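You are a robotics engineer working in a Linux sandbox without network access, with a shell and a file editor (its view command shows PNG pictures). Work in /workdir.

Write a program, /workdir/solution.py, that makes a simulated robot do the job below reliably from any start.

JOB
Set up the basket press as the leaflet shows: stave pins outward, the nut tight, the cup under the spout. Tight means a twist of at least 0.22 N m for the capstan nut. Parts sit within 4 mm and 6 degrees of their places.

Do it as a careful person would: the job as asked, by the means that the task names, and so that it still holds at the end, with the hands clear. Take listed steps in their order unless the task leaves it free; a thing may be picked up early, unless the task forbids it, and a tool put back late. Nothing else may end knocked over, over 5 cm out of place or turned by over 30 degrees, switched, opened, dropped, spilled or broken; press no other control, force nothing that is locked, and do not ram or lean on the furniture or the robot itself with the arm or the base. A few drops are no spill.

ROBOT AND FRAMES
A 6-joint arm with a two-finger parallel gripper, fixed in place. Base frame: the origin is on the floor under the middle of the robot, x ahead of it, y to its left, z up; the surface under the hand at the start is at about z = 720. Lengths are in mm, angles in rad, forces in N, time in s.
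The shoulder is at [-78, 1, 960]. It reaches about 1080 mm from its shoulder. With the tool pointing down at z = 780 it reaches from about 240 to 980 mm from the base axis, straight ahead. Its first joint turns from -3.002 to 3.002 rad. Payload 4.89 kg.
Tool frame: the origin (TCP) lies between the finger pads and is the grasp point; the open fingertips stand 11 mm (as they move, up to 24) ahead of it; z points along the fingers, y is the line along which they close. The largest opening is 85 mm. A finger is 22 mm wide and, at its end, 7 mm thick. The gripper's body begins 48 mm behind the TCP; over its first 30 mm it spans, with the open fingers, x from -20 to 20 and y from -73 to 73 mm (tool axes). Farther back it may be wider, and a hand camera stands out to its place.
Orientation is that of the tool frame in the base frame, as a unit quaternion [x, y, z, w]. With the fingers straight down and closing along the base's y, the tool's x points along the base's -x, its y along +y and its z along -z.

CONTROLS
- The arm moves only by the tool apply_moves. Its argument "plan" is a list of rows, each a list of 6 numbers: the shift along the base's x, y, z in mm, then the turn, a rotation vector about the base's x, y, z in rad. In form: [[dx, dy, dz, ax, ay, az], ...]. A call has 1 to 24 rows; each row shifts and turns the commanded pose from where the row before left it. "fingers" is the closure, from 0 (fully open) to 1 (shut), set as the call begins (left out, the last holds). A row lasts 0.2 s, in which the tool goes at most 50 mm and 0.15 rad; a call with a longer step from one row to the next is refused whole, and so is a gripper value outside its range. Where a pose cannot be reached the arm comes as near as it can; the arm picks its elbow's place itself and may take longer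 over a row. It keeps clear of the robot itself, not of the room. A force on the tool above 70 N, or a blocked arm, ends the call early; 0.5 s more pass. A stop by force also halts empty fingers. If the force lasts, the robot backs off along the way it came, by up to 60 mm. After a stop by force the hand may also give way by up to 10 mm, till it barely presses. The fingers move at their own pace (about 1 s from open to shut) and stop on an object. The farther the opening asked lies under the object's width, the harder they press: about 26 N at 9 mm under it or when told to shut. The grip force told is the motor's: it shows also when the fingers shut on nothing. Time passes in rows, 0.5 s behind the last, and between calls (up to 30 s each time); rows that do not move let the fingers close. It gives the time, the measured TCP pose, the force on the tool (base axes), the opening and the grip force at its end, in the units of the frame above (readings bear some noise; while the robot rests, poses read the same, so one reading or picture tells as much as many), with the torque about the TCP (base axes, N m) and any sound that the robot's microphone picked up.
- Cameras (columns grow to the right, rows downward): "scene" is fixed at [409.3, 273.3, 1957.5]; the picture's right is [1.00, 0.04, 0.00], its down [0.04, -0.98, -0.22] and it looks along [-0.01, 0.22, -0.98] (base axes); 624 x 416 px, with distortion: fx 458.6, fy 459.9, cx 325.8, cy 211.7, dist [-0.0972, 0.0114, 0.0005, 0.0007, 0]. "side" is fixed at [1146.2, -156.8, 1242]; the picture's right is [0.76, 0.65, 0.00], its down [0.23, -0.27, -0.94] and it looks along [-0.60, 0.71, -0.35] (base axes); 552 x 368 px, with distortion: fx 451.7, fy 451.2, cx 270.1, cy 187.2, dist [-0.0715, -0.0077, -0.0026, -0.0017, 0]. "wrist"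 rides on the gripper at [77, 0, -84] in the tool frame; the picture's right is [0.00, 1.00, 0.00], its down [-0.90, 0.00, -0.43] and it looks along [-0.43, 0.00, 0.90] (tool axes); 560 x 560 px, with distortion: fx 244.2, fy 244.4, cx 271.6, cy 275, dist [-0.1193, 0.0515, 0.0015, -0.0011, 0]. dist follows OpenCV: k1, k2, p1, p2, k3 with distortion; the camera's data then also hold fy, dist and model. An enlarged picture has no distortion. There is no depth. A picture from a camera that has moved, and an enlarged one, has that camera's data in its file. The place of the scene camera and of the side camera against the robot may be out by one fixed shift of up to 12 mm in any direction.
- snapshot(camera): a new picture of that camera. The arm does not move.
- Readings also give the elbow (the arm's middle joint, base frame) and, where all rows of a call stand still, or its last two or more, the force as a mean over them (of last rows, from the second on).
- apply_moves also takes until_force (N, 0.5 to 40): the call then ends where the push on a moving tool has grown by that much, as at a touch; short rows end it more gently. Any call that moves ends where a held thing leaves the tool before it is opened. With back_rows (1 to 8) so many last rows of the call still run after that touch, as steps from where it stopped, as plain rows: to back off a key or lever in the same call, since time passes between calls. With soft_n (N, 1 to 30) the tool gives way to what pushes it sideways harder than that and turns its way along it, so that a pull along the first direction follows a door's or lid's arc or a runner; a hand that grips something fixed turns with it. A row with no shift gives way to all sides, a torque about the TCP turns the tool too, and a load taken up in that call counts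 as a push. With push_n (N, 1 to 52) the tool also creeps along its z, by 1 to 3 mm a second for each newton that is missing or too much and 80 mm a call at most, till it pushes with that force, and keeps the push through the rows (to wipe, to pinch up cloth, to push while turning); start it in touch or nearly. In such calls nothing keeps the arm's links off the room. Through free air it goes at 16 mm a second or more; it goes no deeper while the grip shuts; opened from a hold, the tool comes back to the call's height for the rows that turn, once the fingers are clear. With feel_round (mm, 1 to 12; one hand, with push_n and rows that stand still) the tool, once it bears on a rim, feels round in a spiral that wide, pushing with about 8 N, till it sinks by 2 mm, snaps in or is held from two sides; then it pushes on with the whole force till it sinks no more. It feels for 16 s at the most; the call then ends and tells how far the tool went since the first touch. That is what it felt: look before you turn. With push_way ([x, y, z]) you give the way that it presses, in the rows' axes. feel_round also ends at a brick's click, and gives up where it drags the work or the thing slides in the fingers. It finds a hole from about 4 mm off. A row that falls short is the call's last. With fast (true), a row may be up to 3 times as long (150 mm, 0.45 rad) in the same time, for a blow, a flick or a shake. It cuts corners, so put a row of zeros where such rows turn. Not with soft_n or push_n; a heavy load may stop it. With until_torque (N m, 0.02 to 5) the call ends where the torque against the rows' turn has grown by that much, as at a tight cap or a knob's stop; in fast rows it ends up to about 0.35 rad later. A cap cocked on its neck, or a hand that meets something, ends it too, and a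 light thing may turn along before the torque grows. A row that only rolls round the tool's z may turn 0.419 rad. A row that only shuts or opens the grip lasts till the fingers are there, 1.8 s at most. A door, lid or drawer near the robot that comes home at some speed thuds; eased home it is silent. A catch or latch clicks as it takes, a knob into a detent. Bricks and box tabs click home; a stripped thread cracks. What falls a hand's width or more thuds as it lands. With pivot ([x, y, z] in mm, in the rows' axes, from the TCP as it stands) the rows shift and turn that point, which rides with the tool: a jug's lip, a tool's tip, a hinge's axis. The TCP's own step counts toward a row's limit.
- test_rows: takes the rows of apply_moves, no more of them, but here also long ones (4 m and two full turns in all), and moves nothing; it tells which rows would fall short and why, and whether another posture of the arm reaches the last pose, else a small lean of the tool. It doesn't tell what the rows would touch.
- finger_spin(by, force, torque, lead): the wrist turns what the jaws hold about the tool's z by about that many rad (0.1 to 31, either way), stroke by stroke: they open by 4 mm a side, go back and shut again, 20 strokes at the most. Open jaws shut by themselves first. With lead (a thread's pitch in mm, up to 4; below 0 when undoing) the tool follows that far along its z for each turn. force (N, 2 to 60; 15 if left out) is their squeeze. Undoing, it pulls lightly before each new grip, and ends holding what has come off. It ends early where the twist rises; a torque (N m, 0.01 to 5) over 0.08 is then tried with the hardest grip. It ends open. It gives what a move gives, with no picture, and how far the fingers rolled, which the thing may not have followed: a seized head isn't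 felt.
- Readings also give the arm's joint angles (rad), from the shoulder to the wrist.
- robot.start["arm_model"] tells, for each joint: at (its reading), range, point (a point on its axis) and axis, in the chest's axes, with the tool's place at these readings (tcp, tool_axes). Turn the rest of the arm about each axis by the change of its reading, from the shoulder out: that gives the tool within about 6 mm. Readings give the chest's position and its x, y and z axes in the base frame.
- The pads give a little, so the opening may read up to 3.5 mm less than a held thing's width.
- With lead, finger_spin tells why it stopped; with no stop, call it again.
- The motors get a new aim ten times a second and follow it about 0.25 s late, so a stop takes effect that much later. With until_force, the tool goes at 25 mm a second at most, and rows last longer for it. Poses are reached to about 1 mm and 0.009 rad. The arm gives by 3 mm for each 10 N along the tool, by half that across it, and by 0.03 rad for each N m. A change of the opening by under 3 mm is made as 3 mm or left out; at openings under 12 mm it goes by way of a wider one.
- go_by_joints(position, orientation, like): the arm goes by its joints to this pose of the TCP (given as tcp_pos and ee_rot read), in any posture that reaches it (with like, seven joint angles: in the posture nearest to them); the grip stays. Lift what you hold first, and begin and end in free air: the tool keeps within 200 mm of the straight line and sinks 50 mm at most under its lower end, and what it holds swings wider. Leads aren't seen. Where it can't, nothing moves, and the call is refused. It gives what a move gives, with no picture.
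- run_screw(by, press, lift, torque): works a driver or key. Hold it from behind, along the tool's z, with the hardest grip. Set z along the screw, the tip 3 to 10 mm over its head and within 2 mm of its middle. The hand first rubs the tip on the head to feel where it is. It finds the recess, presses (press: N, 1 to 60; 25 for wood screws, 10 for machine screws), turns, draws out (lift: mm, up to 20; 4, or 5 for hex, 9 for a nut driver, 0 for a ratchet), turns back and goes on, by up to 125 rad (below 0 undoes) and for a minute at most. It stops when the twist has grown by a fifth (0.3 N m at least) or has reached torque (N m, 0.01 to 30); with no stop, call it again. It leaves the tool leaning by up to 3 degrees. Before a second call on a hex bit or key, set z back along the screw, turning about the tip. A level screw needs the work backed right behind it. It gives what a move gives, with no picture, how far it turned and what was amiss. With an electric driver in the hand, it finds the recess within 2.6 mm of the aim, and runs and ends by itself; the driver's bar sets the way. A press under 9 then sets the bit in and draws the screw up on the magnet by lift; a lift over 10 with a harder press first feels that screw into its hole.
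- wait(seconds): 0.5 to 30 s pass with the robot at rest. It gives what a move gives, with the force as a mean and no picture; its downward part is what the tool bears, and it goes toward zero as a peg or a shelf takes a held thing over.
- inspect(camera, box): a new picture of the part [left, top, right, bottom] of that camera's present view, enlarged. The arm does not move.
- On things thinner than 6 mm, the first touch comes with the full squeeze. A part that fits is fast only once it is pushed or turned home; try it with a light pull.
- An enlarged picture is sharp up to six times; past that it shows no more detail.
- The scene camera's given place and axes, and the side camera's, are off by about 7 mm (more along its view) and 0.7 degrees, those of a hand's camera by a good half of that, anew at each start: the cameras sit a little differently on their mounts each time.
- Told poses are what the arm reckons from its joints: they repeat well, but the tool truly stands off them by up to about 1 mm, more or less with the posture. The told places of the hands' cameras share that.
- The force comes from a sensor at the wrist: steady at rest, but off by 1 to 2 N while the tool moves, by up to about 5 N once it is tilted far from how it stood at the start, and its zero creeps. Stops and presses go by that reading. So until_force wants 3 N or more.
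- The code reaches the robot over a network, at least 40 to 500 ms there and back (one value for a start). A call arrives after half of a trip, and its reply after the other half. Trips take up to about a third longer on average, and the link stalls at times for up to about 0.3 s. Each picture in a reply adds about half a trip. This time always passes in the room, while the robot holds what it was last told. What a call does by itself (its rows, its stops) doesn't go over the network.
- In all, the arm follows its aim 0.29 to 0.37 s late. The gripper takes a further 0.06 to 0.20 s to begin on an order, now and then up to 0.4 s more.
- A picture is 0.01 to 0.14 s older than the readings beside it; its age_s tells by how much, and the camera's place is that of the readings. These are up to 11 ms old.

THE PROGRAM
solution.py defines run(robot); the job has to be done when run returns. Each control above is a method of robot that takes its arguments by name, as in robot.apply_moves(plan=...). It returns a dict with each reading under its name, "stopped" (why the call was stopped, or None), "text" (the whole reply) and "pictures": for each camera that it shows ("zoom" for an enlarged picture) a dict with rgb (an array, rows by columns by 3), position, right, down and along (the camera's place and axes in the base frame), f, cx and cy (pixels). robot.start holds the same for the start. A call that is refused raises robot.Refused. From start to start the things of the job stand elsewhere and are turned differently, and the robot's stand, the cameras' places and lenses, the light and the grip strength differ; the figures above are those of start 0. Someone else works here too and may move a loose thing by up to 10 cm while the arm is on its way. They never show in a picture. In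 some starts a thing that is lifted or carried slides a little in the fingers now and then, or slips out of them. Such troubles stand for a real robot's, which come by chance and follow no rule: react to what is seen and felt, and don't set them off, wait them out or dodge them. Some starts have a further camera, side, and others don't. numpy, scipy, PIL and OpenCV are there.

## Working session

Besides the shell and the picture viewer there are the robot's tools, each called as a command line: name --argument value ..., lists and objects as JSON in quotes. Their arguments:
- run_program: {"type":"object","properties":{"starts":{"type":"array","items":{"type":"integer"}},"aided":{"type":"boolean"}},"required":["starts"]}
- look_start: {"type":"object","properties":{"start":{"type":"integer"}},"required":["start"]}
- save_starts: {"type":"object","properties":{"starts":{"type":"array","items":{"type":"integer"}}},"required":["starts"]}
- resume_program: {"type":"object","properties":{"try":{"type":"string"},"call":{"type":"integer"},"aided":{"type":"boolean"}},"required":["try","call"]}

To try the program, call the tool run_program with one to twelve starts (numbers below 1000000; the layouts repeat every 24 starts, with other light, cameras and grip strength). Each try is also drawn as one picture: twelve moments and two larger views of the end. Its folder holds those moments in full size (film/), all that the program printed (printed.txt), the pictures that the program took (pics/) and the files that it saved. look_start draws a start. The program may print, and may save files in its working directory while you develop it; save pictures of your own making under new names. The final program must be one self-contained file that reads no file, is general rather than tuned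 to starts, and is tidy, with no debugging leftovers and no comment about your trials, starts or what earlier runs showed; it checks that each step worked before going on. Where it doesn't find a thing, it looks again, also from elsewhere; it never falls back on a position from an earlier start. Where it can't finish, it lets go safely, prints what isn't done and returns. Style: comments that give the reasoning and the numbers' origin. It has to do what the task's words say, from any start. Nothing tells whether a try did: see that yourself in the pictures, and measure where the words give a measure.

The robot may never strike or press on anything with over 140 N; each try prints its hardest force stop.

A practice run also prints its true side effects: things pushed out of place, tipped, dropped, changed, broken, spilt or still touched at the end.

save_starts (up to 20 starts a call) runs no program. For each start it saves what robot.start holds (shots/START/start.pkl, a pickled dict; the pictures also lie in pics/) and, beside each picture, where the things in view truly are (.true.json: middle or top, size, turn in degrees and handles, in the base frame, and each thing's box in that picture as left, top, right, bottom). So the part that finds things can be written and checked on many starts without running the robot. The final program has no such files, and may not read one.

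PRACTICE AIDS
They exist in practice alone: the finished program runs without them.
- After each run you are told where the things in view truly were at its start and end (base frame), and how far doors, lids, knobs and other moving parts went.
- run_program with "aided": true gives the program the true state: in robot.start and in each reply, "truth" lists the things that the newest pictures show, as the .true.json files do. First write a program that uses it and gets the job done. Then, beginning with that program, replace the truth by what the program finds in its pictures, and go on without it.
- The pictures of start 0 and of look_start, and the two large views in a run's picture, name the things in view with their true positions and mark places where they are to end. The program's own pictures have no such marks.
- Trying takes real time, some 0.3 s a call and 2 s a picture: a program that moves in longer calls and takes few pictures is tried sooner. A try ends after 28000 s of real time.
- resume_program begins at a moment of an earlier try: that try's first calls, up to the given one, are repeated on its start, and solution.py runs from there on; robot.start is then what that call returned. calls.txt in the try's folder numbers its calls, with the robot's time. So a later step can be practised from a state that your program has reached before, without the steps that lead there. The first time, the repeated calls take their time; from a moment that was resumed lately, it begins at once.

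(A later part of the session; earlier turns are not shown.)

```bash
cd /workdir/dev; python3 build.py; cat src/10_geom.py src/20_models.py
```

```text
# ---------------------------------------------------------------------------------- geometry

def turn(vector):
    return Rotation.from_rotvec(vector).as_matrix()


def turn_between(start, end):
    """Rotation vector, in the outer frame, that takes one pose's axes to another's."""
    return Rotation.from_matrix(end[:3, :3] @ start[:3, :3].T).as_rotvec()


def pose(place=(0, 0, 0), axes=np.eye(3)):
    result = np.zeros(np.broadcast_shapes(np.shape(place)[:-1], np.shape(axes)[:-2]) + (4, 4))
    result[..., :3, :3], result[..., :3, 3], result[..., 3, 3] = axes, place, 1
    return result


def level(x=0.0, y=0.0, z=0.0, yaw=0.0):
    return pose((x, y, z), turn(UP * yaw))


def shifted(frame, by):
    return pose(frame[..., :3, 3] + by, frame[..., :3, :3])


def inverse(frame):
    return pose(-frame[:3, :3].T @ frame[:3, 3], frame[:3, :3].T)


def carry(frame, points):
    """Points given in a frame, or in each of a list of frames, expressed outside it."""
    place = frame[:3, 3] if frame.ndim == 2 else frame[:, None, :3, 3]
    return np.asarray(points, float) @ frame[..., :3, :3].swapaxes(-1, -2) + place


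def yaw_of(frame):
    return np.arctan2(frame[1, 0], frame[0, 0])


def tilt_of(frame):
    """Angle between a part's z and straight up."""
    return np.arccos(np.clip(frame[..., 2, 2], -1, 1))


def lean_of(tcp):
    """Angle between the fingers and straight down."""
    return np.pi - tilt_of(tcp)


def wrap(angle, period=2 * np.pi):
    return (angle + period / 2) % period - period / 2


def length(vectors):
    return np.linalg.norm(vectors, axis=-1)


def unit(vectors):
    return vectors / (length(vectors)[..., None] + 1e-12)


def facing_down(way):
    """The least turn that points a way straight down."""
    return Rotation.align_vectors([-UP], [way])[0].as_matrix()


def thinned(points, spacing):
    """One of the points for each cube of that size."""
    return points[np.unique(np.floor(points / spacing), axis=0, return_index=True)[1]]


def lathe(profile, sides=32, frame=None, tube=False):
    """A solid turned about z from (radius, z) pairs; a tube's profile closes on itself."""
    angles = np.arange(sides) * 2 * np.pi / sides
    rings = np.array([np.c_[r * np.cos(angles), r * np.sin(angles), np.full(sides, z)] for r, z in profile])
    return (rings if frame is None else carry(frame, rings)), tube


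def box(x0, x1, y0, y1, z0, z1, frame=None):
    rings = np.array([[(x0, y0, z), (x1, y0, z), (x1, y1, z), (x0, y1, z)] for z in (z0, z1)], float)
    return (rings if frame is None else carry(frame, rings)), False


def half_round(profile, chord):
    """A turned solid, cut off flat at y = chord."""
    rings = []
    for r, z in profile:
        angles = np.linspace(np.arcsin(chord / r), np.pi - np.arcsin(chord / r), 13)
        rings.append(np.c_[r * np.cos(angles), r * np.sin(angles), np.full(13, z)])
    return np.array(rings), False


class Shape:
    """Surface made of solids (stacks of rings): triangles, points on its edges and on its faces."""

    def __init__(self, solids, spacing=3.0, middle=None):
        self.solids, triangles, edges = solids, [], []
        for rings, tube in solids:
            count, sides, _ = rings.shape
            corners = rings.reshape(-1, 3)
            faces = [[k * sides + i, k * sides + (i + 1) % sides,
                      (k + 1) % count * sides + (i + 1) % sides, (k + 1) % count * sides + i]
                     for k in range(count if tube else count - 1) for i in range(sides)]
            if not tube:
                faces += [list(range(sides))[::-1], list(range((count - 1) * sides, count * sides))]
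            normals = {}
            for face in faces:
                outline = corners[face]
                normal = unit(np.cross(outline, np.roll(outline, -1, 0)).sum(0))
                triangles += [outline[[0, i, i + 1]] for i in range(1, len(face) - 1)]
                for ends in zip(face, face[1:] + face[:1]):
                    normals.setdefault(tuple(sorted(ends)), []).append(normal)
            edges += [(corners[a], corners[b], *pair) for (a, b), pair in normals.items()]
        self.triangles = np.array(triangles)
        corners = self.triangles.reshape(-1, 3)
        self.middle = (corners.min(0) + corners.max(0)) / 2 if middle is None else np.array(middle, float)
        self.radius = length(corners - self.middle).max()
        self.hull = corners[ConvexHull(corners).vertices]
        self._sample_edges(np.array(edges), spacing)
        self._sample_faces()

    def fine(self):
        """The same shape with its edge points closer together, for close-ups."""
        return Shape(self.solids, 1.0, self.middle)

    def _sample_edges(self, edges, spacing):
        spans = edges[:, 1] - edges[:, 0]
        counts = np.maximum(1, np.round(length(spans) / spacing)).astype(int)
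        which = np.repeat(np.arange(len(edges)), counts)
        along = np.concatenate([(np.arange(n) + 0.5) / n for n in counts])
        self.edge = edges[which, 0] + spans[which] * along[:, None]
        self.tangent = unit(spans[which])
        self.beside = edges[which, 2:]  # normals of the two faces that meet there
        self.crease = (self.beside[:, 0] * self.beside[:, 1]).sum(1) < 0.8  # bent by over 37 degrees

    def _sample_faces(self):
        a, b, c = self.triangles.transpose(1, 0, 2)
        normals = np.cross(b - a, c - a)
        area = np.cumsum(length(normals) / 2)
        which = np.searchsorted(area, np.arange(8.0, area[-1], 16.0))  # a point for each 4 x 4 mm
        # Steps by the plastic number's inverse powers spread points evenly over a square.
        mix = np.outer(np.arange(len(which)), [0.7549, 0.5698]) % 1
        mix = np.where(mix.sum(1, keepdims=True) > 1, 1 - mix, mix)
        self.face = a[which] + mix[:, :1] * (b - a)[which] + mix[:, 1:] * (c - a)[which]
        self.normal = unit(normals[which])
        self.cloud = np.r_[self.face, self.edge[self.crease]]
        self.arms = np.sqrt(self.face.var(0).sum() - self.face.var(0))  # how far out its points lie from each axis


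def hidden(points, eye, triangles):
    """Which points a triangle hides from the eye (the Moeller-Trumbore test, all against all)."""
    if not len(triangles) or not len(points):
        return np.zeros(len(points), bool)
    rays = (points - eye).astype(np.float32)
    first, second = triangles[:, 1] - triangles[:, 0], triangles[:, 2] - triangles[:, 0]
    offset = eye - triangles[:, 0]
    facing = (np.cross(first, second) * offset).sum(1) > 0
    first, second, offset = (v[facing].astype(np.float32) for v in (first, second, offset))
    across = np.cross(offset, first)
    scale = rays @ np.cross(second, first).T
    u, v = rays @ np.cross(second, offset).T, rays @ across.T
    return ((u >= 0) & (v >= 0) & (u + v <= scale) & ((second * across).sum(1) < 0.999 * scale)).any(1)


# ------------------------------------------------------------------------------------ shapes
# All sizes were measured by fitting these models to enlarged pictures of the real things.
# Heights count from the table, or from a part's underside.

BOARD_TOP = 12.0
TRAY_FLOOR = 72.0  # the staves stand on it
STEEL_FLOOR = 90.0  # the bags lie on it; the pockets' walls end at the same height
SPINDLE_TOP = 235.0
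RING_X = 132.7  # middle of the brass ring that marks the cup's place
POCKETS = (18 + 36 * np.arange(10)) * DEG
POCKET_RADIUS = 67.1  # midway between the steel floor's edge (61.6) and a pocket's back (72.8)

ALONG_X = pose(axes=turn([0, np.pi / 2, 0]))
ALONG_Y = pose(axes=turn([-np.pi / 2, 0, 0]))

PRESS = Shape([
    box(-105, 179.5, -99.7, 99.7, 0, BOARD_TOP),
    lathe([(27.6, BOARD_TOP), (30.5, BOARD_TOP), (30.5, 13.1), (27.6, 13.1)], 32, level(RING_X), tube=True),
    lathe([(30, 60), (92.5, 69), (97.2, 88.6), (96.2, 88.6), (91.2, 72.4), (30, 72.4)], 48, tube=True),
    lathe([(61.5, 73), (61.5, 89.6), (60.7, 90.4)], 48),
    box(-53, 53, -5.3, 5.3, 89, 98),
    lathe([(6, 98), (6, SPINDLE_TOP - 5.2), (4.1, SPINDLE_TOP)], 16),
    box(92, 120.2, -15.5, 15.5, 69, 73),
    box(94, 120.2, 13.5, 15.5, 73, 84.3),
    box(94, 120.2, -15.5, -13.5, 73, 84.3),
    *[box(72.8, 76.4, -19.3, 19.3, 72.4, 90.3, level(yaw=a)) for a in POCKETS]], 5.0, (0, 0, STEEL_FLOOR))

STAVE = [(np.array([[(-16.8, -5, z), (16.8, -5, z), (16.8, y, z), (-16.8, y, z)]
                    for y, z in ((5, 0), (5, 92.7), (2, 98))], float), False),  # tapered at the top
         lathe([(3.5, 5), (3.5, 12)], 10, level(z=68.7) @ ALONG_Y)]
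HOOP = [lathe([(78.3, 0), (78.3, 18), (75.8, 18), (75.8, 0)], 48, tube=True),
        box(78.3, 101.5, -6.8, 6.8, 0, 18), box(-101.5, -78.3, -6.8, 6.8, 0, 18)]
NUT_ARM = [(4.9, 16), (4.9, 42), (7.9, 45), (7.9, 53), (5.4, 56)]

SHAPES = {
    # Bag and half plate have their origin on the spindle's axis, as they lie in the press.
    "bag": Shape([half_round([(51, 0), (57.5, 10), (57.5, 39), (56.5, 46.8)], 9.3)]),
    # The pin is on the stave's +y side.
    "stave": Shape(STAVE, middle=(0, 0, 49)),
    "hoop": Shape(HOOP, 4.0),
    "plate": Shape([half_round([(58.4, 0), (58.4, 12.1)], 8.3), box(-39.7, 39.7, 20.4, 35.9, 12.1, 28.1)]),
    "block": Shape([box(-44.9, 44.9, -12.9, 12.9, 0, 30.2)]),
    "disc": Shape([lathe([(30, 0), (30, 7), (15.5, 9), (15.5, 18.5), (14, 20), (6.9, 20), (6.9, 0)], tube=True)]),
    "nut": Shape([lathe([(16, 0), (16, 25), (14, 27), (6.3, 27), (6.3, 0)], tube=True),
                  *[lathe(NUT_ARM, 16, level(z=17, yaw=a) @ ALONG_X) for a in (0, np.pi)]], 2.5),
    "cup": Shape([lathe([(23.1, 0), (24.1, 1.3), (27.7, 40.7), (27.7, 42.2), (24.6, 42.2), (21, 4), (1, 4), (1, 0)],
                        tube=True)]),
    # These two are only kept clear of. The leaflet leans back by 27 degrees.
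    "rack": Shape([box(-98, 98, -30.7, 30.7, 0, 18.5)], 5.0),
    "leaflet": Shape([box(-212, 212, 0, 1, 0, 300, pose(axes=turn([-27 * DEG, 0, 0])))], 8.0),
}
PIN, STAVE_BODY, LUGS = Shape(STAVE[1:], 1.5), Shape(STAVE[:1]), Shape(HOOP[1:], 2.0)
COUNTS = {"leaflet": 1, "rack": 2, "hoop": 1, "plate": 2, "bag": 2, "block": 2, "disc": 1, "cup": 1, "nut": 1,
          "stave": 10}

ROUND = [turn(UP * a)[:, 0] for a in np.arange(0, 180, 15) * DEG]
# The ways, in a part's frame, that point down when it rests on the table other than upright.
RESTS = {"bag": [-Y], "stave": [-Y, X, -X, (0, 1, -0.102)], "hoop": [], "plate": [-Y, Z], "block": [Y, -Y],
         "disc": [Z], "nut": [Y, -Y, Z],
         "cup": [Z, *(side * way - 0.088 * Z for way in ROUND[::2] for side in (-1, 1))]}

# Colours as log(R / B) and log(R B / G G), less the table's own, which cancels the camera's cast:
# the middle of each kind's range in these two measures, then half the range's width.
# The hoop has no colour of its own: it mirrors what is round it.
TINTS = {"stave": (1.12, -0.07, 0.30, 0.15), "bag": (0.53, -0.06, 0.14, 0.08), "plate": (0.73, -0.06, 0.20, 0.09),
         "block": (0.76, 0.11, 0.32, 0.10), "rack": (0.79, 0.14, 0.25, 0.08),
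         "disc": (0.24, 0.08, 0.14, 0.10), "cup": (0.36, 0.0, 0.15, 0.08), "nut": (1.15, -0.32, 0.55, 0.22),
         "leaflet": (0.36, 0.03, 0.15, 0.10), "pin": (1.1, -0.5, 0.7, 0.3), "table": (0.0, 0.0, 0.10, 0.08)}

# The bench that the press is screwed to, in the press frame: least and greatest x, then y.
# Walls rise behind it and at its -x end, and the corner at the other end is kept for a jug.
BENCH = (-700.0, 700.0, -235.0, 480.0)
JUG_CORNER = (510.0, 330.0, 260.0)  # x and y beyond which, and z under which, the hand doesn't go


# -------------------------------------------------------------------------------------- hand

CAMERA = pose((77, 0, -84), np.array([[0, 1, 0], [-0.9028, 0, -0.4299], [-0.4299, 0, 0.9028]]).T)
FULL_GAP = 85.0


def tip_reach(gap):
    """How far the fingertips stand ahead of the TCP: they swing on links 57 mm long."""
    return 10.5 + 57.15 * (np.sqrt(1 - (gap / 114.3 - 0.086) ** 2) - 0.752)


class Hand:
    """The gripper at one opening, as convex pieces in the tool frame (measured from side views)."""

    def __init__(self, gap):
        half, tip = gap / 2, tip_reach(gap)
        elbow = np.array([63.5 + 8 * gap / FULL_GAP, -62 - 32 * gap / FULL_GAP])
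        outlines = [  # half width in x, and outline in (y, z), of one finger's pieces
            (11, [(half, tip), (half + 7, tip), (half + 7, tip - 38), (half, tip - 38)]),
            (8.5, [(half + 7, tip - 6), (half + 13.5, tip - 6), (half + 13.5, tip - 38), (half + 7, tip - 38)]),
            (14, [(half + 8, tip - 37), (half + 29, tip - 41), (half + 33, tip - 47),
                  elbow, elbow - (4, 11), (30, -92)]),
            (19.5, [(half, tip - 39), (half + 14, tip - 39), (22, -85), (5, -80)])]
        pieces = [np.array([(x, side * y, z) for y, z in outline for x in (-width, width)])
                  for side in (-1, 1) for width, outline in outlines]
        palm = ((8, 22, -48), (20, 27, -54), (20, 42, -75), (20, 42, -92))
        pieces += [np.array([(a * x, b * y, z) for x, y, z in palm for a in (-1, 1) for b in (-1, 1)])]
        pieces += [solid[0].reshape(-1, 3) for solid in (
            lathe([(41, -92), (41, -180)], 8), lathe([(50, -180), (50, -290)], 8),
            box(-55, -30, -18, 18, -119, -79),  # connector
            box(-15, 15, -15, 15, -29, -2, CAMERA), box(35, 72, -6, 6, -128, -103))]  # camera and its bracket
        self.corners = np.concatenate(pieces)
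        self.hull = self.corners[ConvexHull(self.corners).vertices]
        self.planes, triangles = [], []
        for piece in pieces:
            hull = ConvexHull(piece)
            self.planes.append(np.unique(hull.equations.round(4), axis=0))
            for face, plane in zip(piece[hull.simplices], hull.equations):
                outward = np.cross(face[1] - face[0], face[2] - face[0]) @ plane[:3] > 0
                triangles.append(face if outward else face[::-1])
        self.triangles = np.array(triangles)

    def skin(self):
        """Points about 10 mm apart on the hand's surface."""
        mix = np.array([(a, b, 12 - a - b) for a in range(13) for b in range(13 - a)]) / 12
        return np.r_[self.corners, thinned((mix @ self.triangles).reshape(-1, 3), 12.0)]

    def distance(self, points):
        """Least distance of points (tool frame) from the hand, never too great; below 0 inside it."""
        if not len(points):
            return np.inf
        return min((points @ planes[:, :3].T + planes[:, 3]).max(1).min() for planes in self.planes)


@functools.lru_cache(maxsize=None)
def hand_at(gap):
    return Hand(gap)
```

```bash
cd /workdir/dev; cat src/40_vision.py
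```

```text
# ------------------------------------------------------------------------------------ vision

def edge_field(rgb, floor=None):
    """Edges as a field of doubled angles, near length 1 on a clear edge whatever its contrast."""
    gx, gy = (cv2.Sobel(rgb, cv2.CV_32F, *order, scale=1 / 8) for order in ((1, 0), (0, 1)))
    xx, yy, xy = (gx * gx).sum(2), (gy * gy).sum(2), (gx * gy).sum(2)
    floor = floor or max(16.0, 9 * float(np.median(xx + yy)))  # three times the noise, 4 levels at least
    return np.dstack([xx - yy, 2 * xy]) / (xx + yy + floor)[..., None]


def doubled_angle(normals):
    return np.c_[normals[:, 0] ** 2 - normals[:, 1] ** 2, 2 * normals[:, 0] * normals[:, 1]]


class View:
    """One picture with its camera. mount corrects the camera's told pose, in its own axes;
    blue is the table's colour as this camera sees it."""

    def __init__(self, picture, mount=None, tcp=None, gap=FULL_GAP, blue=(0, 0)):
        left, _, right = np.linalg.svd(np.c_[picture["right"], picture["down"], picture["along"]])
        self.told = pose(picture["position"], left @ right)
        self.mount = np.eye(4) if mount is None else mount
        self.tcp, self.gap, self.blue = tcp, gap, blue
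        self.focal = np.array([picture["f"], picture.get("fy", picture["f"])])
        self.centre = np.array([picture["cx"], picture["cy"]])
        self.distortion = np.array(picture.get("dist", np.zeros(5)), float)
        self.raw = np.asarray(picture["rgb"])
        self.size = np.array(self.raw.shape[1::-1])

    def rgb(self):
        return cv2.GaussianBlur(np.float32(self.raw), (0, 0), 0.8)

    def tinted(self, blue):
        self.blue = blue
        self.__dict__.pop("hue", None)
        return self

    @property
    def camera(self):
        return self.told @ self.mount

    @property
    def eye(self):
        return self.camera[:3, 3]

    def project(self, points):
        seen = carry(inverse(self.camera), points)
        flat = seen[..., :2] / np.maximum(seen[..., 2:], 1e-3)
        if self.distortion.any():
            k1, k2, p1, p2, _ = self.distortion
            x, y = np.clip(flat[..., 0], -1.6, 1.6), np.clip(flat[..., 1], -1.6, 1.6)
            r2 = x * x + y * y
            gain = 1 + k1 * r2 + k2 * r2 * r2
            flat = np.stack([x * gain + 2 * p1 * x * y + p2 * (r2 + 2 * x * x),
                             y * gain + p1 * (r2 + 2 * y * y) + 2 * p2 * x * y], -1)
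        return flat * self.focal + self.centre

    def inside(self, pixels, margin=2):
        return ((pixels >= margin) & (pixels < self.size - 1 - margin)).all(-1)

    def scale(self, point):
        """Pixels for each mm at a point."""
        return self.focal[0] / max(carry(inverse(self.camera), point)[2], 30.0)

    @staticmethod
    def read(image, pixels):
        """Values of an image between its pixels; 0 outside it."""
        x, y = (np.atleast_2d(np.clip(pixels[..., k], -9, 9999).astype(np.float32)) for k in (0, 1))
        values = cv2.remap(image, x, y, cv2.INTER_LINEAR) if x.size else np.zeros(0)
        return values.reshape(pixels.shape[:-1] + image.shape[2:])

    def grain(self):
        return edge_field(self.rgb)

    def hue(self):
        """The two colour measures of TINTS for each pixel."""
        return np.log(self.rgb + 4) @ np.float32([[1, 1], [0, -2], [-1, 1]]) - np.float32(self.blue)

    def hand_triangles(self):
        if self.tcp is None:
            return np.zeros((0, 3, 3))
        return carry(self.tcp, hand_at(round(self.gap)).triangles)


def occluders(view, middle, radius, others):
    """Triangles of the hand, and of those other things that may stand before a ball."""
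    sight = middle - view.eye
    found = [view.hand_triangles]
    for shape, frame in others:
        to_other = carry(frame, shape.middle) - view.eye
        share = np.clip(to_other @ sight / (sight @ sight), 0, 1)
        if length(to_other - share * sight) < shape.radius + radius * share:
            found.append(carry(frame, shape.triangles))
    return np.concatenate(found)


class Outline:
    """The edge points of a shape that a view shows: its contour, and its creases."""

    def __init__(self, view, shape, frame, others=()):
        eye = carry(inverse(frame), view.eye)
        facing = (shape.beside * (eye - shape.edge)[:, None]).sum(2) > 0
        contour = facing[:, 0] != facing[:, 1]
        keep = np.flatnonzero(contour | (facing.all(1) & shape.crease))
        keep = keep[view.inside(view.project(carry(frame, shape.edge[keep])))]
        lifted = shape.edge[keep] + 0.15 * shape.beside[keep].sum(1)  # off the surface, which would hide itself
        clear = ~hidden(lifted, eye, shape.triangles)
        keep, lifted = keep[clear], lifted[clear]
        screen = occluders(view, carry(frame, shape.middle), shape.radius, others)
        keep = keep[~hidden(carry(frame, lifted), view.eye, screen)]
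        self.view, self.points, self.tangents, self.contour = view, shape.edge[keep], shape.tangent[keep], contour[keep]
        self.found = self.normals = self.weights = None

    def pixels(self, frame):
        """The points in the picture, and the unit normals of their edges there."""
        pixels = self.view.project(carry(frame, self.points))
        along = unit(self.view.project(carry(frame, self.points + 0.5 * self.tangents)) - pixels)
        return pixels, np.c_[-along[:, 1], along[:, 0]]

    def match(self, frame, window):
        """Seek each point's edge within a window (pixels) along its normal."""
        pixels, normals = self.pixels(frame)
        steps = np.arange(-window - 1, window + 1.01, 0.5)
        ladder = pixels[:, None] + normals[:, None] * steps[:, None]
        sideways = normals[:, None, ::-1] * (1.5, -1.5)
        profile = sum(View.read(self.view.rgb, ladder + k * sideways) for k in (-1, 0, 1)) / 3
        slope, steps = length(profile[:, 2:] - profile[:, :-2]), steps[2:-2]
        before, here, after = slope[:, :-2], slope[:, 1:-1], slope[:, 2:]
        peaks = np.where((here >= before) & (here >= after), here, 0)
        best = np.arange(len(pixels)), np.argmax(np.sqrt(peaks) * np.exp(-0.5 * (steps / (0.8 * window)) ** 2), 1)
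        between = (before[best] - after[best]) / np.minimum(before[best] - 2 * here[best] + after[best], -1e-6)
        self.found = pixels + normals * (steps[best[1]] + 0.25 * np.clip(between, -1, 1))[:, None]
        self.normals = normals
        # A step of 20 levels a pixel is a sure edge. Creases are rounded, so they count for less.
        self.weights = (np.minimum(peaks[best], 20) / 20 * (peaks[best] > 3) * np.where(self.contour, 1.0, 0.6)
                        * self.view.inside(pixels, window + 2))

    def misfit(self, frame):
        return ((self.view.project(carry(frame, self.points)) - self.found) * self.normals).sum(1)

    def support(self, frame):
        """For each point, about 1 where the picture has an edge of its direction, else about 0."""
        pixels, normals = self.pixels(frame)
        return (View.read(self.view.grain, pixels) * doubled_angle(normals)).sum(1)


def solve(misfit, weights, spread, tolerance, start=None):
    """Robust Gauss-Newton. spread is how far each unknown is likely to lie from 0; a misfit
    well over the tolerance (pixels) is taken for a wrong edge."""
    values = np.zeros(len(spread)) if start is None else start
    base = misfit(values)
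    slopes = np.array([(misfit(values + 1e-4 * e) - base) / 1e-4 for e in np.eye(len(values))]).T
    prior, change = 1 / np.asarray(spread) ** 2, np.zeros(len(values))
    for _ in range(8):
        trust = weights ** 2 / (1 + ((base + slopes @ change) / tolerance) ** 2)
        change = -np.linalg.solve(slopes.T @ (slopes * trust[:, None]) + np.diag(prior),
                                  slopes.T @ (trust * base) + prior * values)
    return values + change


def nudged(frame, values, basis):
    """A pose shifted by values[:3] and turned by values[3:], along and about the axes of basis."""
    return basis @ pose(values[:3], turn(values[3:])) @ inverse(basis) @ frame


STANDING = (20, 20, 1e-4, 1e-6, 1e-6, 0.3)  # a thing that rests at a known height: x, y and yaw are free
FREE = (20, 20, 20, 0.3, 0.3, 0.3)


def refine(shape, frame, views, others=(), spread=STANDING, reach=2.5, basis=None):
    """Pull a pose, good to about reach (mm), onto the pictures' edges."""
    basis = pose(carry(frame, shape.middle)) if basis is None else basis
    values, now = np.zeros(6), frame
    for share in (1.0, 0.7, 0.45, 0.3, 0.0):
        if share in (1.0, 0.45):
            outlines = [o for o in (Outline(view, shape, now, others) for view in views) if len(o.points) > 5]
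        if not outlines:
            break
        windows = [max(2.0, round(share * reach * o.view.scale(carry(now, shape.middle)))) for o in outlines]
        for outline, window in zip(outlines, windows):
            outline.match(now, window)
        values = solve(lambda v: np.concatenate([o.misfit(nudged(frame, v, basis)) for o in outlines]),
                       np.concatenate([o.weights for o in outlines]), spread, max(windows) / 4, values)
        now = nudged(frame, values, basis)
    return now


def sweep(shape, frame, views, span, step, turns=(0.0,), others=(), basis=None):
    """Try shifts within +-span and the given turns, in the x-y plane of basis (else a level one).
    Returns the pose whose edges fit best."""
    middle = carry(frame, shape.middle)
    basis = pose(middle) if basis is None else basis
    steps = np.arange(-span, span + 1e-6, step)
    shifts = np.array([(x, y, 0) for x in steps for y in steps]) @ basis[:3, :3].T
    fields = [cv2.GaussianBlur(view.grain, (0, 0), max(0.6, 0.45 * step * view.scale(middle))) for view in views]
    best, best_score = frame, -np.inf
    for angle in turns:
        turned = nudged(frame, (0, 0, 0, 0, 0, angle), basis)
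        scores, count = np.zeros(len(shifts)), 1
        for view, field in zip(views, fields):
            outline = Outline(view, shape, turned, others)
            if len(outline.points) > 5:
                thin = slice(None, None, len(outline.points) // 250 + 1)
                normals = outline.pixels(turned)[1][thin]
                pixels = view.project(carry(turned, outline.points[thin]) + shifts[:, None])
                scores += (View.read(field, pixels) * doubled_angle(normals)).sum((1, 2))
                count += len(normals)
        if scores.max() / count > best_score:
            best, best_score = shifted(turned, shifts[scores.argmax()]), scores.max() / count
    return best


def edge_support(shape, frame, views, others=()):
    """Mean support of a shape's contour in the views, and the number of points it rests on."""
    values = [np.zeros(0)]
    for view in views:
        outline = Outline(view, shape, frame, others)
        if len(outline.points):
            values.append(outline.support(frame)[outline.contour])
    values = np.concatenate(values)
    return (values.mean() if len(values) else 0.0), len(values)


def tint_match(hue, kind):
    """Near 1 for colours within a kind's range, near 0 well outside it."""
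    first, second, first_width, second_width = TINTS.get(kind, (0, 0, np.inf, np.inf))
    off = ((hue[..., 0] - first) / first_width) ** 2 + ((hue[..., 1] - second) / second_width) ** 2
    return 1 / (1 + off * off * off)


def tint_support(kind, shape, frame, views, others=()):
    """How much of a shape's visible surface has the colour of that kind."""
    values = [np.zeros(1)]
    thin = slice(None, None, len(shape.face) // 300 + 1)
    for view in views:
        eye = carry(inverse(frame), view.eye)
        points = (shape.face + 0.2 * shape.normal)[thin][(unit(eye - shape.face) * shape.normal).sum(1)[thin] > 0.2]
        points = carry(frame, points[~hidden(points, eye, shape.triangles)])
        points = points[view.inside(view.project(points))]
        points = points[~hidden(points, view.eye, occluders(view, carry(frame, shape.middle), shape.radius, others))]
        if len(points):
            values.append(tint_match(View.read(view.hue, view.project(points)), kind))
    return np.concatenate(values).mean()


def spot_tray(view):
    """The red tray round its grey floor: returns the middle and how red the ring is."""
    logs = np.log(view.rgb + 3)
    # This measure ignores a warm or cool light. The tray has 0.4 to 0.8; tiles and woods have under 0.2.
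    red = np.clip((logs @ (1, -2, 1) - 0.2) / 0.2, 0, 1).astype(np.float32)
    step = 3.0
    grid = np.stack(np.meshgrid(np.arange(-600, 1200, step), np.arange(-1100, 1100, step), [TABLE + 85.0]), -1)[:, :, 0]
    flat = View.read(red, view.project(grid))
    radius = step * length(np.stack(np.meshgrid(np.arange(-42, 43), np.arange(-42, 43)), -1))
    ring, rest = (radius > 64) & (radius < 95), (radius < 58) | ((radius > 105) & (radius < 125))
    score = cv2.filter2D(flat, -1, (ring / ring.sum() - rest / rest.sum()).astype(np.float32))
    best = np.unravel_index(score.argmax(), score.shape)
    return grid[best] * (1, 1, 0) + TABLE * UP, float(score[best])


def calibrate(views, frames):
    """Solve for the camera's mount and the press's pose together. frames holds the press as each
    view alone shows it; they disagree by the mount's error, which turns with the tool."""
    press = level(*np.mean([f[:2, 3] for f in frames], 0), TABLE, yaw_of(frames[0]))
    outlines = [Outline(view, PRESS, frame) for view, frame in zip(views, frames)]
    spread = (20, 20, 0.05, 1e-6, 1e-6, 0.1) + (6,) * 3 + (0.01,) * 3

    def misfit(values):
        for view in views:
            view.mount = pose(values[6:9], turn(values[9:]))
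        return np.concatenate([o.misfit(nudged(press, values[:6], press)) for o in outlines])

    values = np.zeros(12)
    for tolerance in (20.0, 3.0, 1.0, 0.6, 0.5):
        if tolerance != 3.0:
            for outline, frame in zip(outlines, frames):
                outline.match(frame, 3.0)
        values = solve(misfit, np.concatenate([o.weights for o in outlines]), spread, tolerance, values)
        error = np.abs(misfit(values))[np.concatenate([o.weights for o in outlines]) > 0.3]
        frames = [nudged(press, values[:6], press)] * len(views)
    return frames[0], views[0].mount, float(np.median(error))
```

```bash
cd /workdir/dev; cat src/45_find.py src/47_hunt.py
```

```text
def yaw_step(kind):
    """A turn that moves a kind's ends by some 4 mm."""
    return np.clip(250 / SHAPES[kind].radius, 3, 10) * DEG


class TopView:
    """Several views laid on one level grid. Only at its true height does an edge fall on the same
    cells in all of them, so a shape is sought by its upper edges, each in the slice of its height."""

    STEP = 2.0

    def __init__(self, views, frame, bounds):
        self.views, self.frame = views, frame
        xs, ys = np.arange(*bounds[:2], self.STEP), np.arange(*bounds[2:], self.STEP)
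        self.grid = np.stack(np.meshgrid(xs, ys, [0.0]), -1)[:, :, 0]
        self.weights = [self._weight(view) for view in views]
        self.slices = {}

    @staticmethod
    def _weight(view):
        """Steep rays count most, as they pass the fewest other things; the hand's pixels count nothing."""
        pixels = np.stack(np.meshgrid(*map(np.arange, view.size)), -1)
        rays = np.dstack([(pixels - view.centre) / view.focal, np.ones(pixels.shape[:2])]) @ view.camera[:3, :3].T
        slant = length(rays[..., :2]) / np.maximum(-rays[..., 2], 1e-3)
        weight = np.float32(np.exp(-(slant / 0.8) ** 2) * view.inside(pixels, 4))
        for triangle in view.hand_triangles[((view.hand_triangles - view.eye) @ view.camera[:3, 2] > 10).all(1)]:
            cv2.fillConvexPoly(weight, np.int32(view.project(triangle)), 0)
        return weight

    def _warp(self, view, image, z):
        """An image of a view (enlarged, so without distortion) as it falls on the grid at a height."""
        cells = inverse(view.camera) @ self.frame @ pose(self.grid[0, 0] + UP * z, np.eye(3) * self.STEP)
        lens = np.array([[view.focal[0], 0, view.centre[0]], [0, view.focal[1], view.centre[1]], [0, 0, 1]])
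        return cv2.warpPerspective(image, lens @ cells[:3, [0, 1, 3]], self.grid.shape[1::-1],
                                   flags=cv2.INTER_LINEAR | cv2.WARP_INVERSE_MAP)

    def edges(self, z):
        if z not in self.slices:
            total, shares = np.zeros((2,) + self.grid.shape[:2], np.float32), 0.1
            for view, weight in zip(self.views, self.weights):
                share = self._warp(view, weight, z)
                if share.any():
                    x, y, w, h = cv2.boundingRect(np.uint8(share > 0))
                    part = np.s_[y:y + h, x:x + w]
                    field = edge_field(self._warp(view, view.rgb, z)[part], 40.0)
                    total[:, part[0], part[1]] += field.transpose(2, 0, 1) * share[part]
                    shares = shares + share
            self.slices[z] = [cv2.GaussianBlur(half / shares, (0, 0), 0.7) for half in total]
        return self.slices[z]

    def tints(self, kind, heights):
        """For each height, how well the views agree on the kind's colour in each cell."""
        sums = np.zeros((len(heights),) + self.grid.shape[:2] + (2,), np.float32)
        for view, weight in zip(self.views, self.weights):
            image = np.dstack([weight * tint_match(view.hue, kind), weight])
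            sums += [self._warp(view, image, z) for z in heights]
        return {z: [total[..., 0] / (total[..., 1] + 0.1)] for z, total in zip(heights, sums)}

    def _gather(self, images, points, factors):
        """Sum over the points of images[height], shifted by each point's place and weighted."""
        total = np.zeros(self.grid.shape[:2], np.float32)
        rows, columns = total.shape
        for (x, y, z), factor in zip(points, np.float32(factors)):
            i, j = round(y / self.STEP), round(x / self.STEP)
            if abs(i) < rows and abs(j) < columns:
                for image, weight in zip(images[round(z)], factor):
                    total[max(0, -i):rows - max(0, i), max(0, -j):columns - max(0, j)] += (
                        weight * image[max(0, i):rows + min(0, i), max(0, j):columns + min(0, j)])
        return total / len(points)

    def candidates(self, kind, down=-Z):
        """The likeliest poses of a kind that rests on the table with that way of its own down, best first."""
        shape, axes = SHAPES[kind], facing_down(down)
        rest, up = pose((*-(axes @ shape.middle)[:2], -(shape.hull @ axes[2]).min()), axes), axes[2]
        yaws = np.arange(0, 2 * np.pi, yaw_step(kind))
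        if abs(up[2]) > 0.99:  # some kinds always stand much one way, some look the same after a turn
            yaws = {"leaflet": np.arange(-14, 15) * DEG, **dict.fromkeys(("rack", "disc", "cup"), [0.0]),
                    **dict.fromkeys(("hoop", "block", "nut"), yaws[yaws < np.pi])}.get(kind, yaws)
        facing = shape.beside @ up > 0.05
        keep = ((facing[:, 0] != facing[:, 1]) | (facing.all(1) & shape.crease)) & (np.abs(shape.tangent @ up) < 0.7)
        keep &= carry(rest, shape.edge)[:, 2] < 110  # higher edges leave the pictures
        keep[keep] = ~hidden(shape.edge[keep] + 0.15 * shape.beside[keep].sum(1), 3000 * up + 1, shape.triangles)
        keep = np.flatnonzero(keep)[::keep.sum() // 90 + 1]
        edges, tangents = carry(rest, shape.edge[keep]), shape.tangent[keep] @ rest[:3, :3].T
        across = np.arctan2(tangents[:, 0], -tangents[:, 1])
        # Whatever lies on the surface, or within it, shows the kind's colour from all sides.
        inner = carry(rest, shape.face - 1.0 * shape.normal)
        inner = inner[inner[:, 2] < 110]
        inner = inner[np.argsort(-inner[:, 2])[:max(30, len(inner) // 3)]]
        inner = inner[::len(inner) // 30 + 1]
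        for points in (edges, inner):
            points[:, 2] = 6 * np.round(points[:, 2] / 6)  # a slice for each 6 mm of height
        fields = {z: self.edges(z) for z in set(edges[:, 2])}
        tints = self.tints(kind, list(set(inner[:, 2])))
        best, best_yaw = np.zeros((2,) + self.grid.shape[:2], np.float32)
        for yaw in yaws:
            doubled = np.c_[np.cos(2 * (across + yaw)), np.sin(2 * (across + yaw))]
            score = self._gather(fields, carry(level(yaw=yaw), edges), doubled)
            score *= self._gather(tints, carry(level(yaw=yaw), inner), np.ones((len(inner), 1))) + 0.1
            best_yaw[score > best] = yaw
            best = np.maximum(best, score)
        found = []
        for _ in range(COUNTS[kind] + 3):
            cell = np.unravel_index(best.argmax(), best.shape)
            found.append(self.frame @ level(*self.grid[cell], best_yaw[cell]) @ rest)
            best[length(self.grid - self.grid[cell]) < 22] = 0
        return found


def likeness(kind, frame, views, others=()):
    """From 0 to 1: a thing truly there scores 0.5 or more, by its edges and its colour."""
    edges, count = edge_support(SHAPES[kind], frame, views, others)
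    if count < 12:
        return 0.0
    # A few edges may fit by chance. Each further view of a thing in the open adds over 0.2 of its edges.
    edges *= count / max(count, 0.14 * (len(views) - 1) * SHAPES[kind].crease.sum())
    return edges * min(1.0, 0.3 + tint_support(kind, SHAPES[kind], frame, views, others))


def pin_evidence(frame, views, others):
    """Above 0 where a stave's pin shows, below 0 where it should and doesn't, 0 where it is hidden."""
    screen = [*others, (STAVE_BODY, frame)]
    edges, count = edge_support(PIN, frame, views, screen)
    score = edges + tint_support("pin", PIN, frame, views, screen)
    return (score - 0.25) * count / (count + 30)  # bare wood scores under 0.25


def on_lugs(frame, views, others, span):
    """A hoop's pose, turned by what its lugs alone tell; the ring's many edges say nothing of that."""
    return sweep(LUGS, frame, views, 0, 1.5, np.arange(-span, span + 1, 1.0) * DEG, others, frame)


def fit(kind, frame, views, others=(), span=4.0, turns=(0.0,)):
    """A resting thing's pose near a guess, and how like the thing the pictures are there."""
    shape = SHAPES[kind]
    middle = carry(frame, shape.middle)
    views = sorted((v for v in views if v.inside(v.project(middle), 10)), key=lambda v: length(v.eye - middle))[:5]
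    frame = refine(shape, sweep(shape, frame, views, span, 1.0 if span < 9 else 2.0, turns, others), views, others)
    if kind == "stave" and tilt_of(frame) < 5 * DEG:
        frame = max((frame, frame @ level(yaw=np.pi)), key=lambda f: pin_evidence(f, views, others))
    if kind == "hoop" and tilt_of(frame) < 5 * DEG:
        frame = on_lugs(frame, views, others, 15 if len(views) == 1 else 90)
    frame = refine(shape, frame, views, others, reach=1.5)
    return frame, likeness(kind, frame, views, others)


# How far a part is likely to be off in the pads' frame, whose z is the closing line:
SIDEWAYS = (1e-4, 1e-4, 0.7, 0.004, 0.004, 1e-6)  # with the play of the fingers
TAKEN = (0.7, 0.7, 0.3, 0.004, 0.004, 1e-6)  # as they close on it
SLID = (1.0, 1.0, 0.3, 0.004, 0.004, 0.015)  # from where a slide was found to end


def hanging(pads):
    """The pads' frame, turned about the closing line till its x points down."""
    return pads @ level(yaw=np.arctan2(-pads[2, 1], -pads[2, 0]))


def swung(shape, frame, view, pads, others):
    """A held part's likeliest pose after a swing of any size, up to where its weight hangs under the pads."""
    basis = hanging(pads)
    down, aside, _ = carry(inverse(basis) @ frame, shape.face.mean(0))
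    most = -np.arctan2(aside, down)
    turns = np.linspace(0, most, 2 + int(abs(most) * shape.radius / 2))
    frame = sweep(shape, shifted(frame, 4 * basis[:3, 0]), [view], 6, 1.5, turns, others, basis)
    return refine(shape, frame, [view], others, SLID, 2.0, basis)


def slid(shape, frame, view, pads, others):
    """A held part's pose after a slide along the pads, or None if the picture shows no slide."""
    basis, outline = hanging(pads), Outline(view, shape, frame, others)
    if len(outline.points) < 30:
        return None
    # The camera lies in the plane of the pads, so only the edges across that plane tell a slide.
    points, (pixels, normals) = carry(frame, outline.points), outline.pixels(frame)
    telling = np.hypot(*(((view.project(points + way) - pixels) * normals).sum(1) for way in basis[:3, :2].T))
    keep = np.flatnonzero(telling > 0.25 * telling.max())
    keep = keep[::len(keep) // 150 + 1]
    points, doubled = points[keep], doubled_angle(normals[keep])
    field = cv2.GaussianBlur(view.grain, (0, 0), 0.8)
    shifts = np.array([(x, y, 0) for x in np.arange(-4, 16, 0.5) for y in np.arange(-3, 3.1, 0.5)])
    # A part sinks, and swings as far as its weight hangs to one side; anything else needs more proof.
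    lever = abs(carry(inverse(basis) @ frame, shape.middle)[1])
    swing = np.clip(4 + lever / 2, 4, 40) * DEG
    doubt = 0.04 * np.abs(shifts[:, 1]) + 0.002 * shifts[:, 0] + 0.04 * np.maximum(0, -shifts[:, 0])
    step = 0.7 / length(points - basis[:3, 3]).max()
    angles = step * np.arange(-round(swing / step), round(swing / step) + 1)
    scores = np.array([(View.read(field, view.project(
        carry(nudged(np.eye(4), (0, 0, 0, 0, 0, angle), basis), points) + (shifts @ basis[:3, :3].T)[:, None]))
        * doubled).sum(2).mean(1) - doubt - 0.15 * abs(angle) / swing for angle in angles])
    angle, shift = np.unravel_index(scores.argmax(), scores.shape)
    unmoved = scores[np.abs(angles) < 1.5 * step][:, length(shifts) < 0.8].max()
    if scores.max() < unmoved + 0.08:
        return None
    return refine(shape, nudged(frame, (*shifts[shift], 0, 0, angles[angle]), basis), [view], others, SLID, 0.8, basis)


class Eyes:
    """The wrist camera."""

    def __init__(self, arm):
        self.arm = arm
        self.lens = arm.robot.start["pictures"]["wrist"]
        self.mount, self.blue = np.eye(4), (0, 0)

    def look(self, points, margin=10.0):
        """An enlarged picture that holds the points, with a margin (mm) round them."""
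        camera = self.arm.tcp @ CAMERA
        right, down, along, position = camera[:3].T
        whole = View(dict(self.lens, position=position, right=right, down=down, along=along), self.mount)
        points = np.atleast_2d(points)
        pixels = np.clip(whole.project(points), 0, whole.size)
        low, high = pixels.min(0), pixels.max(0)
        # Six times is the greatest enlargement that adds detail.
        half = (high - low).max() / 2 + margin * whole.scale(points.mean(0))
        half = np.clip(half, whole.size.min() / 12, whole.size.min() / 2 - 1)
        middle = np.clip((low + high) / 2, half, whole.size - 1 - half)
        corners = [int(v) for v in (*(middle - half), *(middle + half))]
        picture = self.arm.robot.inspect(camera="wrist", box=corners)["pictures"]["zoom"]
        return View(picture, self.mount, self.arm.tcp, self.arm.gap, self.blue)

    def look_at(self, shape, frame, margin=10.0):
        return self.look(carry(frame, shape.hull), margin)


class Hunt:
    """Seeks a part that may lie anyhow. Many poses are drawn where the pictures show its colour
    and nothing known accounts for it; each then climbs towards a better fit, and the best stay."""

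    SHRINK = 2  # the pictures are read at half their size, about 1.2 mm a pixel
    # From coarse to fine: poses kept, their stride (mm), the pictures' blur (pixels), points that judge a pose.
    ROUNDS = ((1500, 9, 4, 24), (500, 6, 3, 32), (200, 4, 2.2, 40), (80, 2.5, 1.5, 60), (30, 1.5, 1, 90))

    def __init__(self, kind, views, solids, seed=0):
        self.kind, self.shape, self.views = kind, SHAPES[kind], views
        self.chance = np.random.default_rng(seed)
        self.depths, self.colours = zip(*(self._evidence(view, solids) for view in views))
        self.grains = [self._strange_edges(view, solids, depth) for view, depth in zip(views, self.depths)]

    def _evidence(self, view, solids):
        """How far each pixel sees before it meets something known, and what it says for the kind:
        from -1 for another colour to 1 for its own colour where that is not to be expected."""
        size = view.size // self.SHRINK
        match = cv2.resize(tint_match(view.hue, self.kind), size, interpolation=cv2.INTER_AREA)
        expected = cv2.resize(tint_match(view.hue, "table"), size, interpolation=cv2.INTER_AREA)
        depth = np.full_like(match, 1e4)
        clouds = [carry(frame, shape.cloud) for shape, frame in solids]
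        for points in [*clouds, carry(view.tcp, hand_at(round(view.gap)).skin)]:
            ranges = carry(inverse(view.camera), points)[:, 2]
            pixels = np.int32(view.project(points) / self.SHRINK)
            keep = (ranges > 20) & ((pixels >= 0) & (pixels < size)).all(1)
            if keep.any():
                own = np.full_like(depth, 1e4)
                np.minimum.at(own, (pixels[keep, 1], pixels[keep, 0]), ranges[keep])
                spot = np.ones((2 * int(view.focal[0] / self.SHRINK * 3 / np.median(ranges[keep]) + 0.5) + 1,) * 2)
                own = cv2.erode(own, spot)
                # A known thing's colour is judged from its pixels some way round.
                shown = np.float32(own < depth)
                usual = cv2.blur(match * shown, (75, 75)) / (cv2.blur(shown, (75, 75)) + 1e-6)
                expected, depth = np.where(shown > 0, np.minimum(1, 1.5 * usual), expected), np.minimum(depth, own)
        return depth, (match * (2 - expected) - 1) * (self.kind in TINTS)

    def _strange_edges(self, view, solids, depth):
        """A view's edges, less those of the known things."""
        strange = np.ones(view.grain.shape[:2], np.float32)
        for shape, frame in solids:
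            outline = Outline(view, shape, frame)
            if len(outline.points):
                seen = carry(inverse(view.camera) @ frame, outline.points)
                shown = seen[:, 2] < View.read(depth, view.project(carry(frame, outline.points)) / self.SHRINK) + 15
                ends = outline.points[shown, None] + outline.tangents[shown, None] * [[-2.5], [2.5]]
                cv2.polylines(strange, list(np.int32(view.project(carry(frame, ends)).round())), False, 0, 3)
        return cv2.resize(view.grain * strange[..., None], depth.shape[::-1], interpolation=cv2.INTER_AREA)

    def _maps(self, blur):
        return [np.dstack([depth, cv2.GaussianBlur(colour, (0, 0), blur / 2),
                           blur ** 0.7 * cv2.GaussianBlur(grain, (0, 0), blur)])
                for depth, colour, grain in zip(self.depths, self.colours, self.grains)]

    def _read(self, view, image, seen):
        """An image's values at points in the camera's frame; 0 where something known hides them."""
        flat = seen[..., :2] / np.maximum(seen[..., 2:], 1)
        values = View.read(image, (flat * np.float32(view.focal) + np.float32(view.centre - 0.5)) / self.SHRINK)
        return values[..., 1:] * (seen[..., 2:] < values[..., :1] - 1)

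    def score(self, frames, maps, count):
        """How well each pose fits, judged by a count of the points on its faces and edges."""
        if len(frames) > 30000:
            return np.concatenate([self.score(half, maps, count) for half in np.array_split(frames, 2)])
        shape = self.shape
        faces = self.chance.permutation(len(shape.face))[:count]
        edges = self.chance.permutation(np.flatnonzero(shape.crease))[:count]
        face, normal, edge, tangent, beside = (np.float32(v) for v in (
            shape.face[faces], shape.normal[faces], shape.edge[edges], shape.tangent[edges], shape.beside[edges]))
        area, lines = np.zeros((2, len(frames)))
        for view, image in zip(self.views, maps):
            to_camera = np.float32(inverse(view.camera) @ frames)
            axes, place = to_camera[:, :3, :3].swapaxes(1, 2), to_camera[:, None, :3, 3]
            sight = -unit(np.float32(shape.middle) + (axes * place).sum(2))  # towards the camera, in the part's frame
            area += (self._read(view, image, face @ axes + place)[..., 0] * np.maximum(0, sight @ normal.T)).mean(1)
            seen, along = edge @ axes + place, tangent @ axes
            x, y = (along[..., k] - seen[..., k] / np.maximum(seen[..., 2], 1) * along[..., 2] for k in (0, 1))
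            values = self._read(view, image, seen)
            support = (values[..., 1] * (y * y - x * x) - values[..., 2] * 2 * x * y) / (np.hypot(x, y) + 0.05)
            lines += (support * (np.maximum(sight @ beside[:, 0].T, sight @ beside[:, 1].T) > 0)).mean(1)
        return (2 * area + lines) / len(maps)

    def _on_table(self, frames):
        lowest = (frames[:, 2, :3] @ self.shape.hull.T).min(1) + frames[:, 2, 3]
        return shifted(frames, np.outer(np.maximum(0, TABLE - lowest), UP))

    def draw(self, point, reach, count):
        """Poses that have a point of an edge where the views agree on an edge and on the colour."""
        steps = np.arange(-reach, reach, 3.0)
        cells = np.stack(np.meshgrid(point[0] + steps, point[1] + steps, TABLE + np.arange(6, SPINDLE_TOP, 4.0)), -1)
        cells, votes = cells.reshape(len(steps), -1, 3), 0
        for view, image in zip(self.views, self._maps(1.0)):
            values = self._read(view, image, np.float32(carry(inverse(view.camera), cells)))
            votes += np.minimum(values[..., 0] + 0.6, 1) * np.minimum(length(values[..., 1:]) + 0.1, 0.6)
        odds = np.float64(np.maximum(votes.ravel(), 0)) ** 5 + 1e-9
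        cells = cells.reshape(-1, 3)[self.chance.choice(len(odds), count, p=odds / odds.sum())]
        # A third are turned anyhow, a third as they would rest on the table, a third stand nearly upright.
        axes = Rotation.random(count, self.chance).as_matrix()
        spins = turn(np.outer(self.chance.uniform(0, 2 * np.pi, count // 3), UP))
        axes[1::3] = spins @ self.chance.choice([facing_down(way) for way in [-Z, *RESTS[self.kind]]], count // 3)
        axes[2::3] = spins @ turn(self.chance.normal(0, 0.2, (count // 3, 3)))
        edges = self.chance.choice(self.shape.edge[self.shape.crease], count)
        return self._on_table(pose(cells - (axes @ edges[..., None])[..., 0], axes))

    def best(self, point, reach):
        """The few poses that fit best within a reach of a point."""
        frames, middle = self.draw(point, reach, 30000 * round(1 + (self.shape.radius / 60) ** 3)), self.shape.middle
        for keep, stride, blur, count in self.ROUNDS:
            maps = self._maps(blur)
            frames = frames[np.argsort(-self.score(frames, maps, count))]
            frames = self.distinct(frames, stride)[:keep]
            for _ in range(3):
                tries = 6 + 600 // keep
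                jumps = self.chance.normal(0, stride / 2, (2, tries, len(frames), 3))
                jumps[:, 0] = 0  # the first try is the pose as it is
                axes = frames[:, :3, :3] @ turn((jumps[0] / self.shape.arms).reshape(-1, 3)).reshape(tries, -1, 3, 3)
                places = carry(frames, [middle])[:, 0] + jumps[1] - axes @ middle
                tried = self._on_table(pose(places, axes).reshape(-1, 4, 4))
                scores = self.score(tried, maps, count).reshape(tries, -1)
                frames = tried.reshape(tries, -1, 4, 4)[scores.argmax(0), np.arange(len(frames))]
        return self.distinct(frames[np.argsort(-scores.max(0))], 8.0)[:3]

    def distinct(self, frames, apart):
        """Of poses that fill much the same space, the first."""
        spread = frames[:, :3, :3] @ np.diag(self.shape.face.std(0)) @ frames[:, :3, :3].swapaxes(1, 2)
        marks = np.c_[carry(frames, [self.shape.middle])[:, 0], spread[:, [0, 1, 2, 0, 0, 1], [0, 1, 2, 1, 2, 2]]]
        return frames[np.sort(np.unique(np.round(marks / apart), axis=0, return_index=True)[1])]


def flip(axis, height, angle=np.pi):
    return level(z=height) @ pose(axes=turn(axis * angle)) @ level(z=-height)


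# Turns that leave a part's bulk much where it was; only its small features tell them apart.
FLIPS = {"stave": [flip(X, 49), flip(Y, 49), flip(Z, 49)], "plate": [flip(Y, 6)], "block": [flip(X, 15.1, np.pi / 2)],
         "disc": [flip(X, 3.5)], "nut": [flip(X, 17), flip(X, 13.5), flip(X, 17, np.pi / 2), flip(X, 17, -np.pi / 2)],
         "cup": [flip(X, 21)]}


def sunk(shape, frame, solids):
    """How deep a shape lies in the table or in other solids."""
    points = carry(frame, shape.edge)
    depth = TABLE - points[:, 2].min()
    for other, place in solids:
        if length(carry(place, other.middle) - carry(frame, shape.middle)) < other.radius + shape.radius:
            local = carry(inverse(place), points)
            apart, nearest = KDTree(other.face).query(local, 3)
            under = ((other.face[nearest] - local[:, None]) * other.normal[nearest]).sum(2).min(1)
            depth = max(depth, np.sort(np.where(under > apart[:, 0] - 2.5, under, 0))[-3])
    return depth


def unlikely(kind, frame, solids):
    """What speaks against a pose, on the scale of a likeness: that a known thing of the kind is there
    already, that it lies in something solid, or that it rests on nothing."""
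    shape, points = SHAPES[kind], carry(frame, SHAPES[kind].edge)
    middle = carry(frame, shape.middle)
    if any(other is shape and length(carry(place, shape.middle) - middle) < 8 for other, place in solids):
        return 1.0
    afloat = points[:, 2].min() - TABLE
    for other, place in solids:
        near = length(carry(place, other.middle) - middle) < other.radius + shape.radius
        if near and other is not SHAPES["leaflet"]:  # which is too steep to lie on
            afloat = min(afloat, KDTree(carry(place, other.cloud)).query(points)[0].min())
    if kind == "stave":  # the racks have slots for it, which their shape leaves out
        solids = [solid for solid in solids if solid[0] is not SHAPES["rack"]]
    return 0.06 * max(0, sunk(shape, frame, solids) - 1) + np.clip(0.02 * (afloat - 5), 0, 0.5)


def at_rest(kind, views, solids, point, reach):
    """The few likeliest poses of a part that rests on the bare table. These go by its edges,
    where the hunt may be misled by a stain of its colour."""
    top, frames = TopView(views, level(*point[:2], TABLE), (-reach, reach) * 2), []
    for down in [-Z, *RESTS[kind][:4]]:  # the cup's further ways are all alike
        vacant = (frame for frame in top.candidates(kind, down) if unlikely(kind, frame, solids) < 0.3)
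        frames += [refine(SHAPES[kind], frame, views, solids) for frame in itertools.islice(vacant, 2)]
    return sorted(frames, key=lambda frame: -likeness(kind, frame, views, solids))[:2]


def seek(kind, views, solids, point, reach, seed, guesses=()):
    """The likeliest pose of a part that may lie anyhow, or near one of the guesses, and its likeness."""
    shape, found = SHAPES[kind], []
    hunted = [*Hunt(kind, views, solids, seed).best(point, reach), *at_rest(kind, views, solids, point, reach)]
    for frame in [*guesses, *(guess @ change for guess in hunted for change in [np.eye(4), *FLIPS.get(kind, [])])]:
        frame = refine(shape, frame, views, solids, FREE, 3.5)
        if kind == "hoop":
            frame = on_lugs(frame, views, solids, 90)
        frame = refine(shape, frame, views, solids, FREE, 2.0)
        score = likeness(kind, frame, views, solids) - unlikely(kind, frame, solids)
        found.append((score + (0.5 * pin_evidence(frame, views, solids) if kind == "stave" else 0), score, frame))
    _, score, frame = max(found, key=lambda entry: entry[0])
    if kind in ("bag", "hoop", "block") and tilt_of(frame) > np.pi / 2:  # these are the same either way up
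        frame = frame @ flip(Y, shape.middle[2])
    askew = max(tilt_of(frame) / DEG, abs(frame[2, 3] - TABLE))
    if askew < 7:  # it may well stand flat on the table
        flat = refine(shape, level(*frame[:2, 3], TABLE, yaw_of(frame)), views, solids)
        if askew < 3 or likeness(kind, flat, views, solids) > score - 0.05:
            frame = flat
    return frame, score
```

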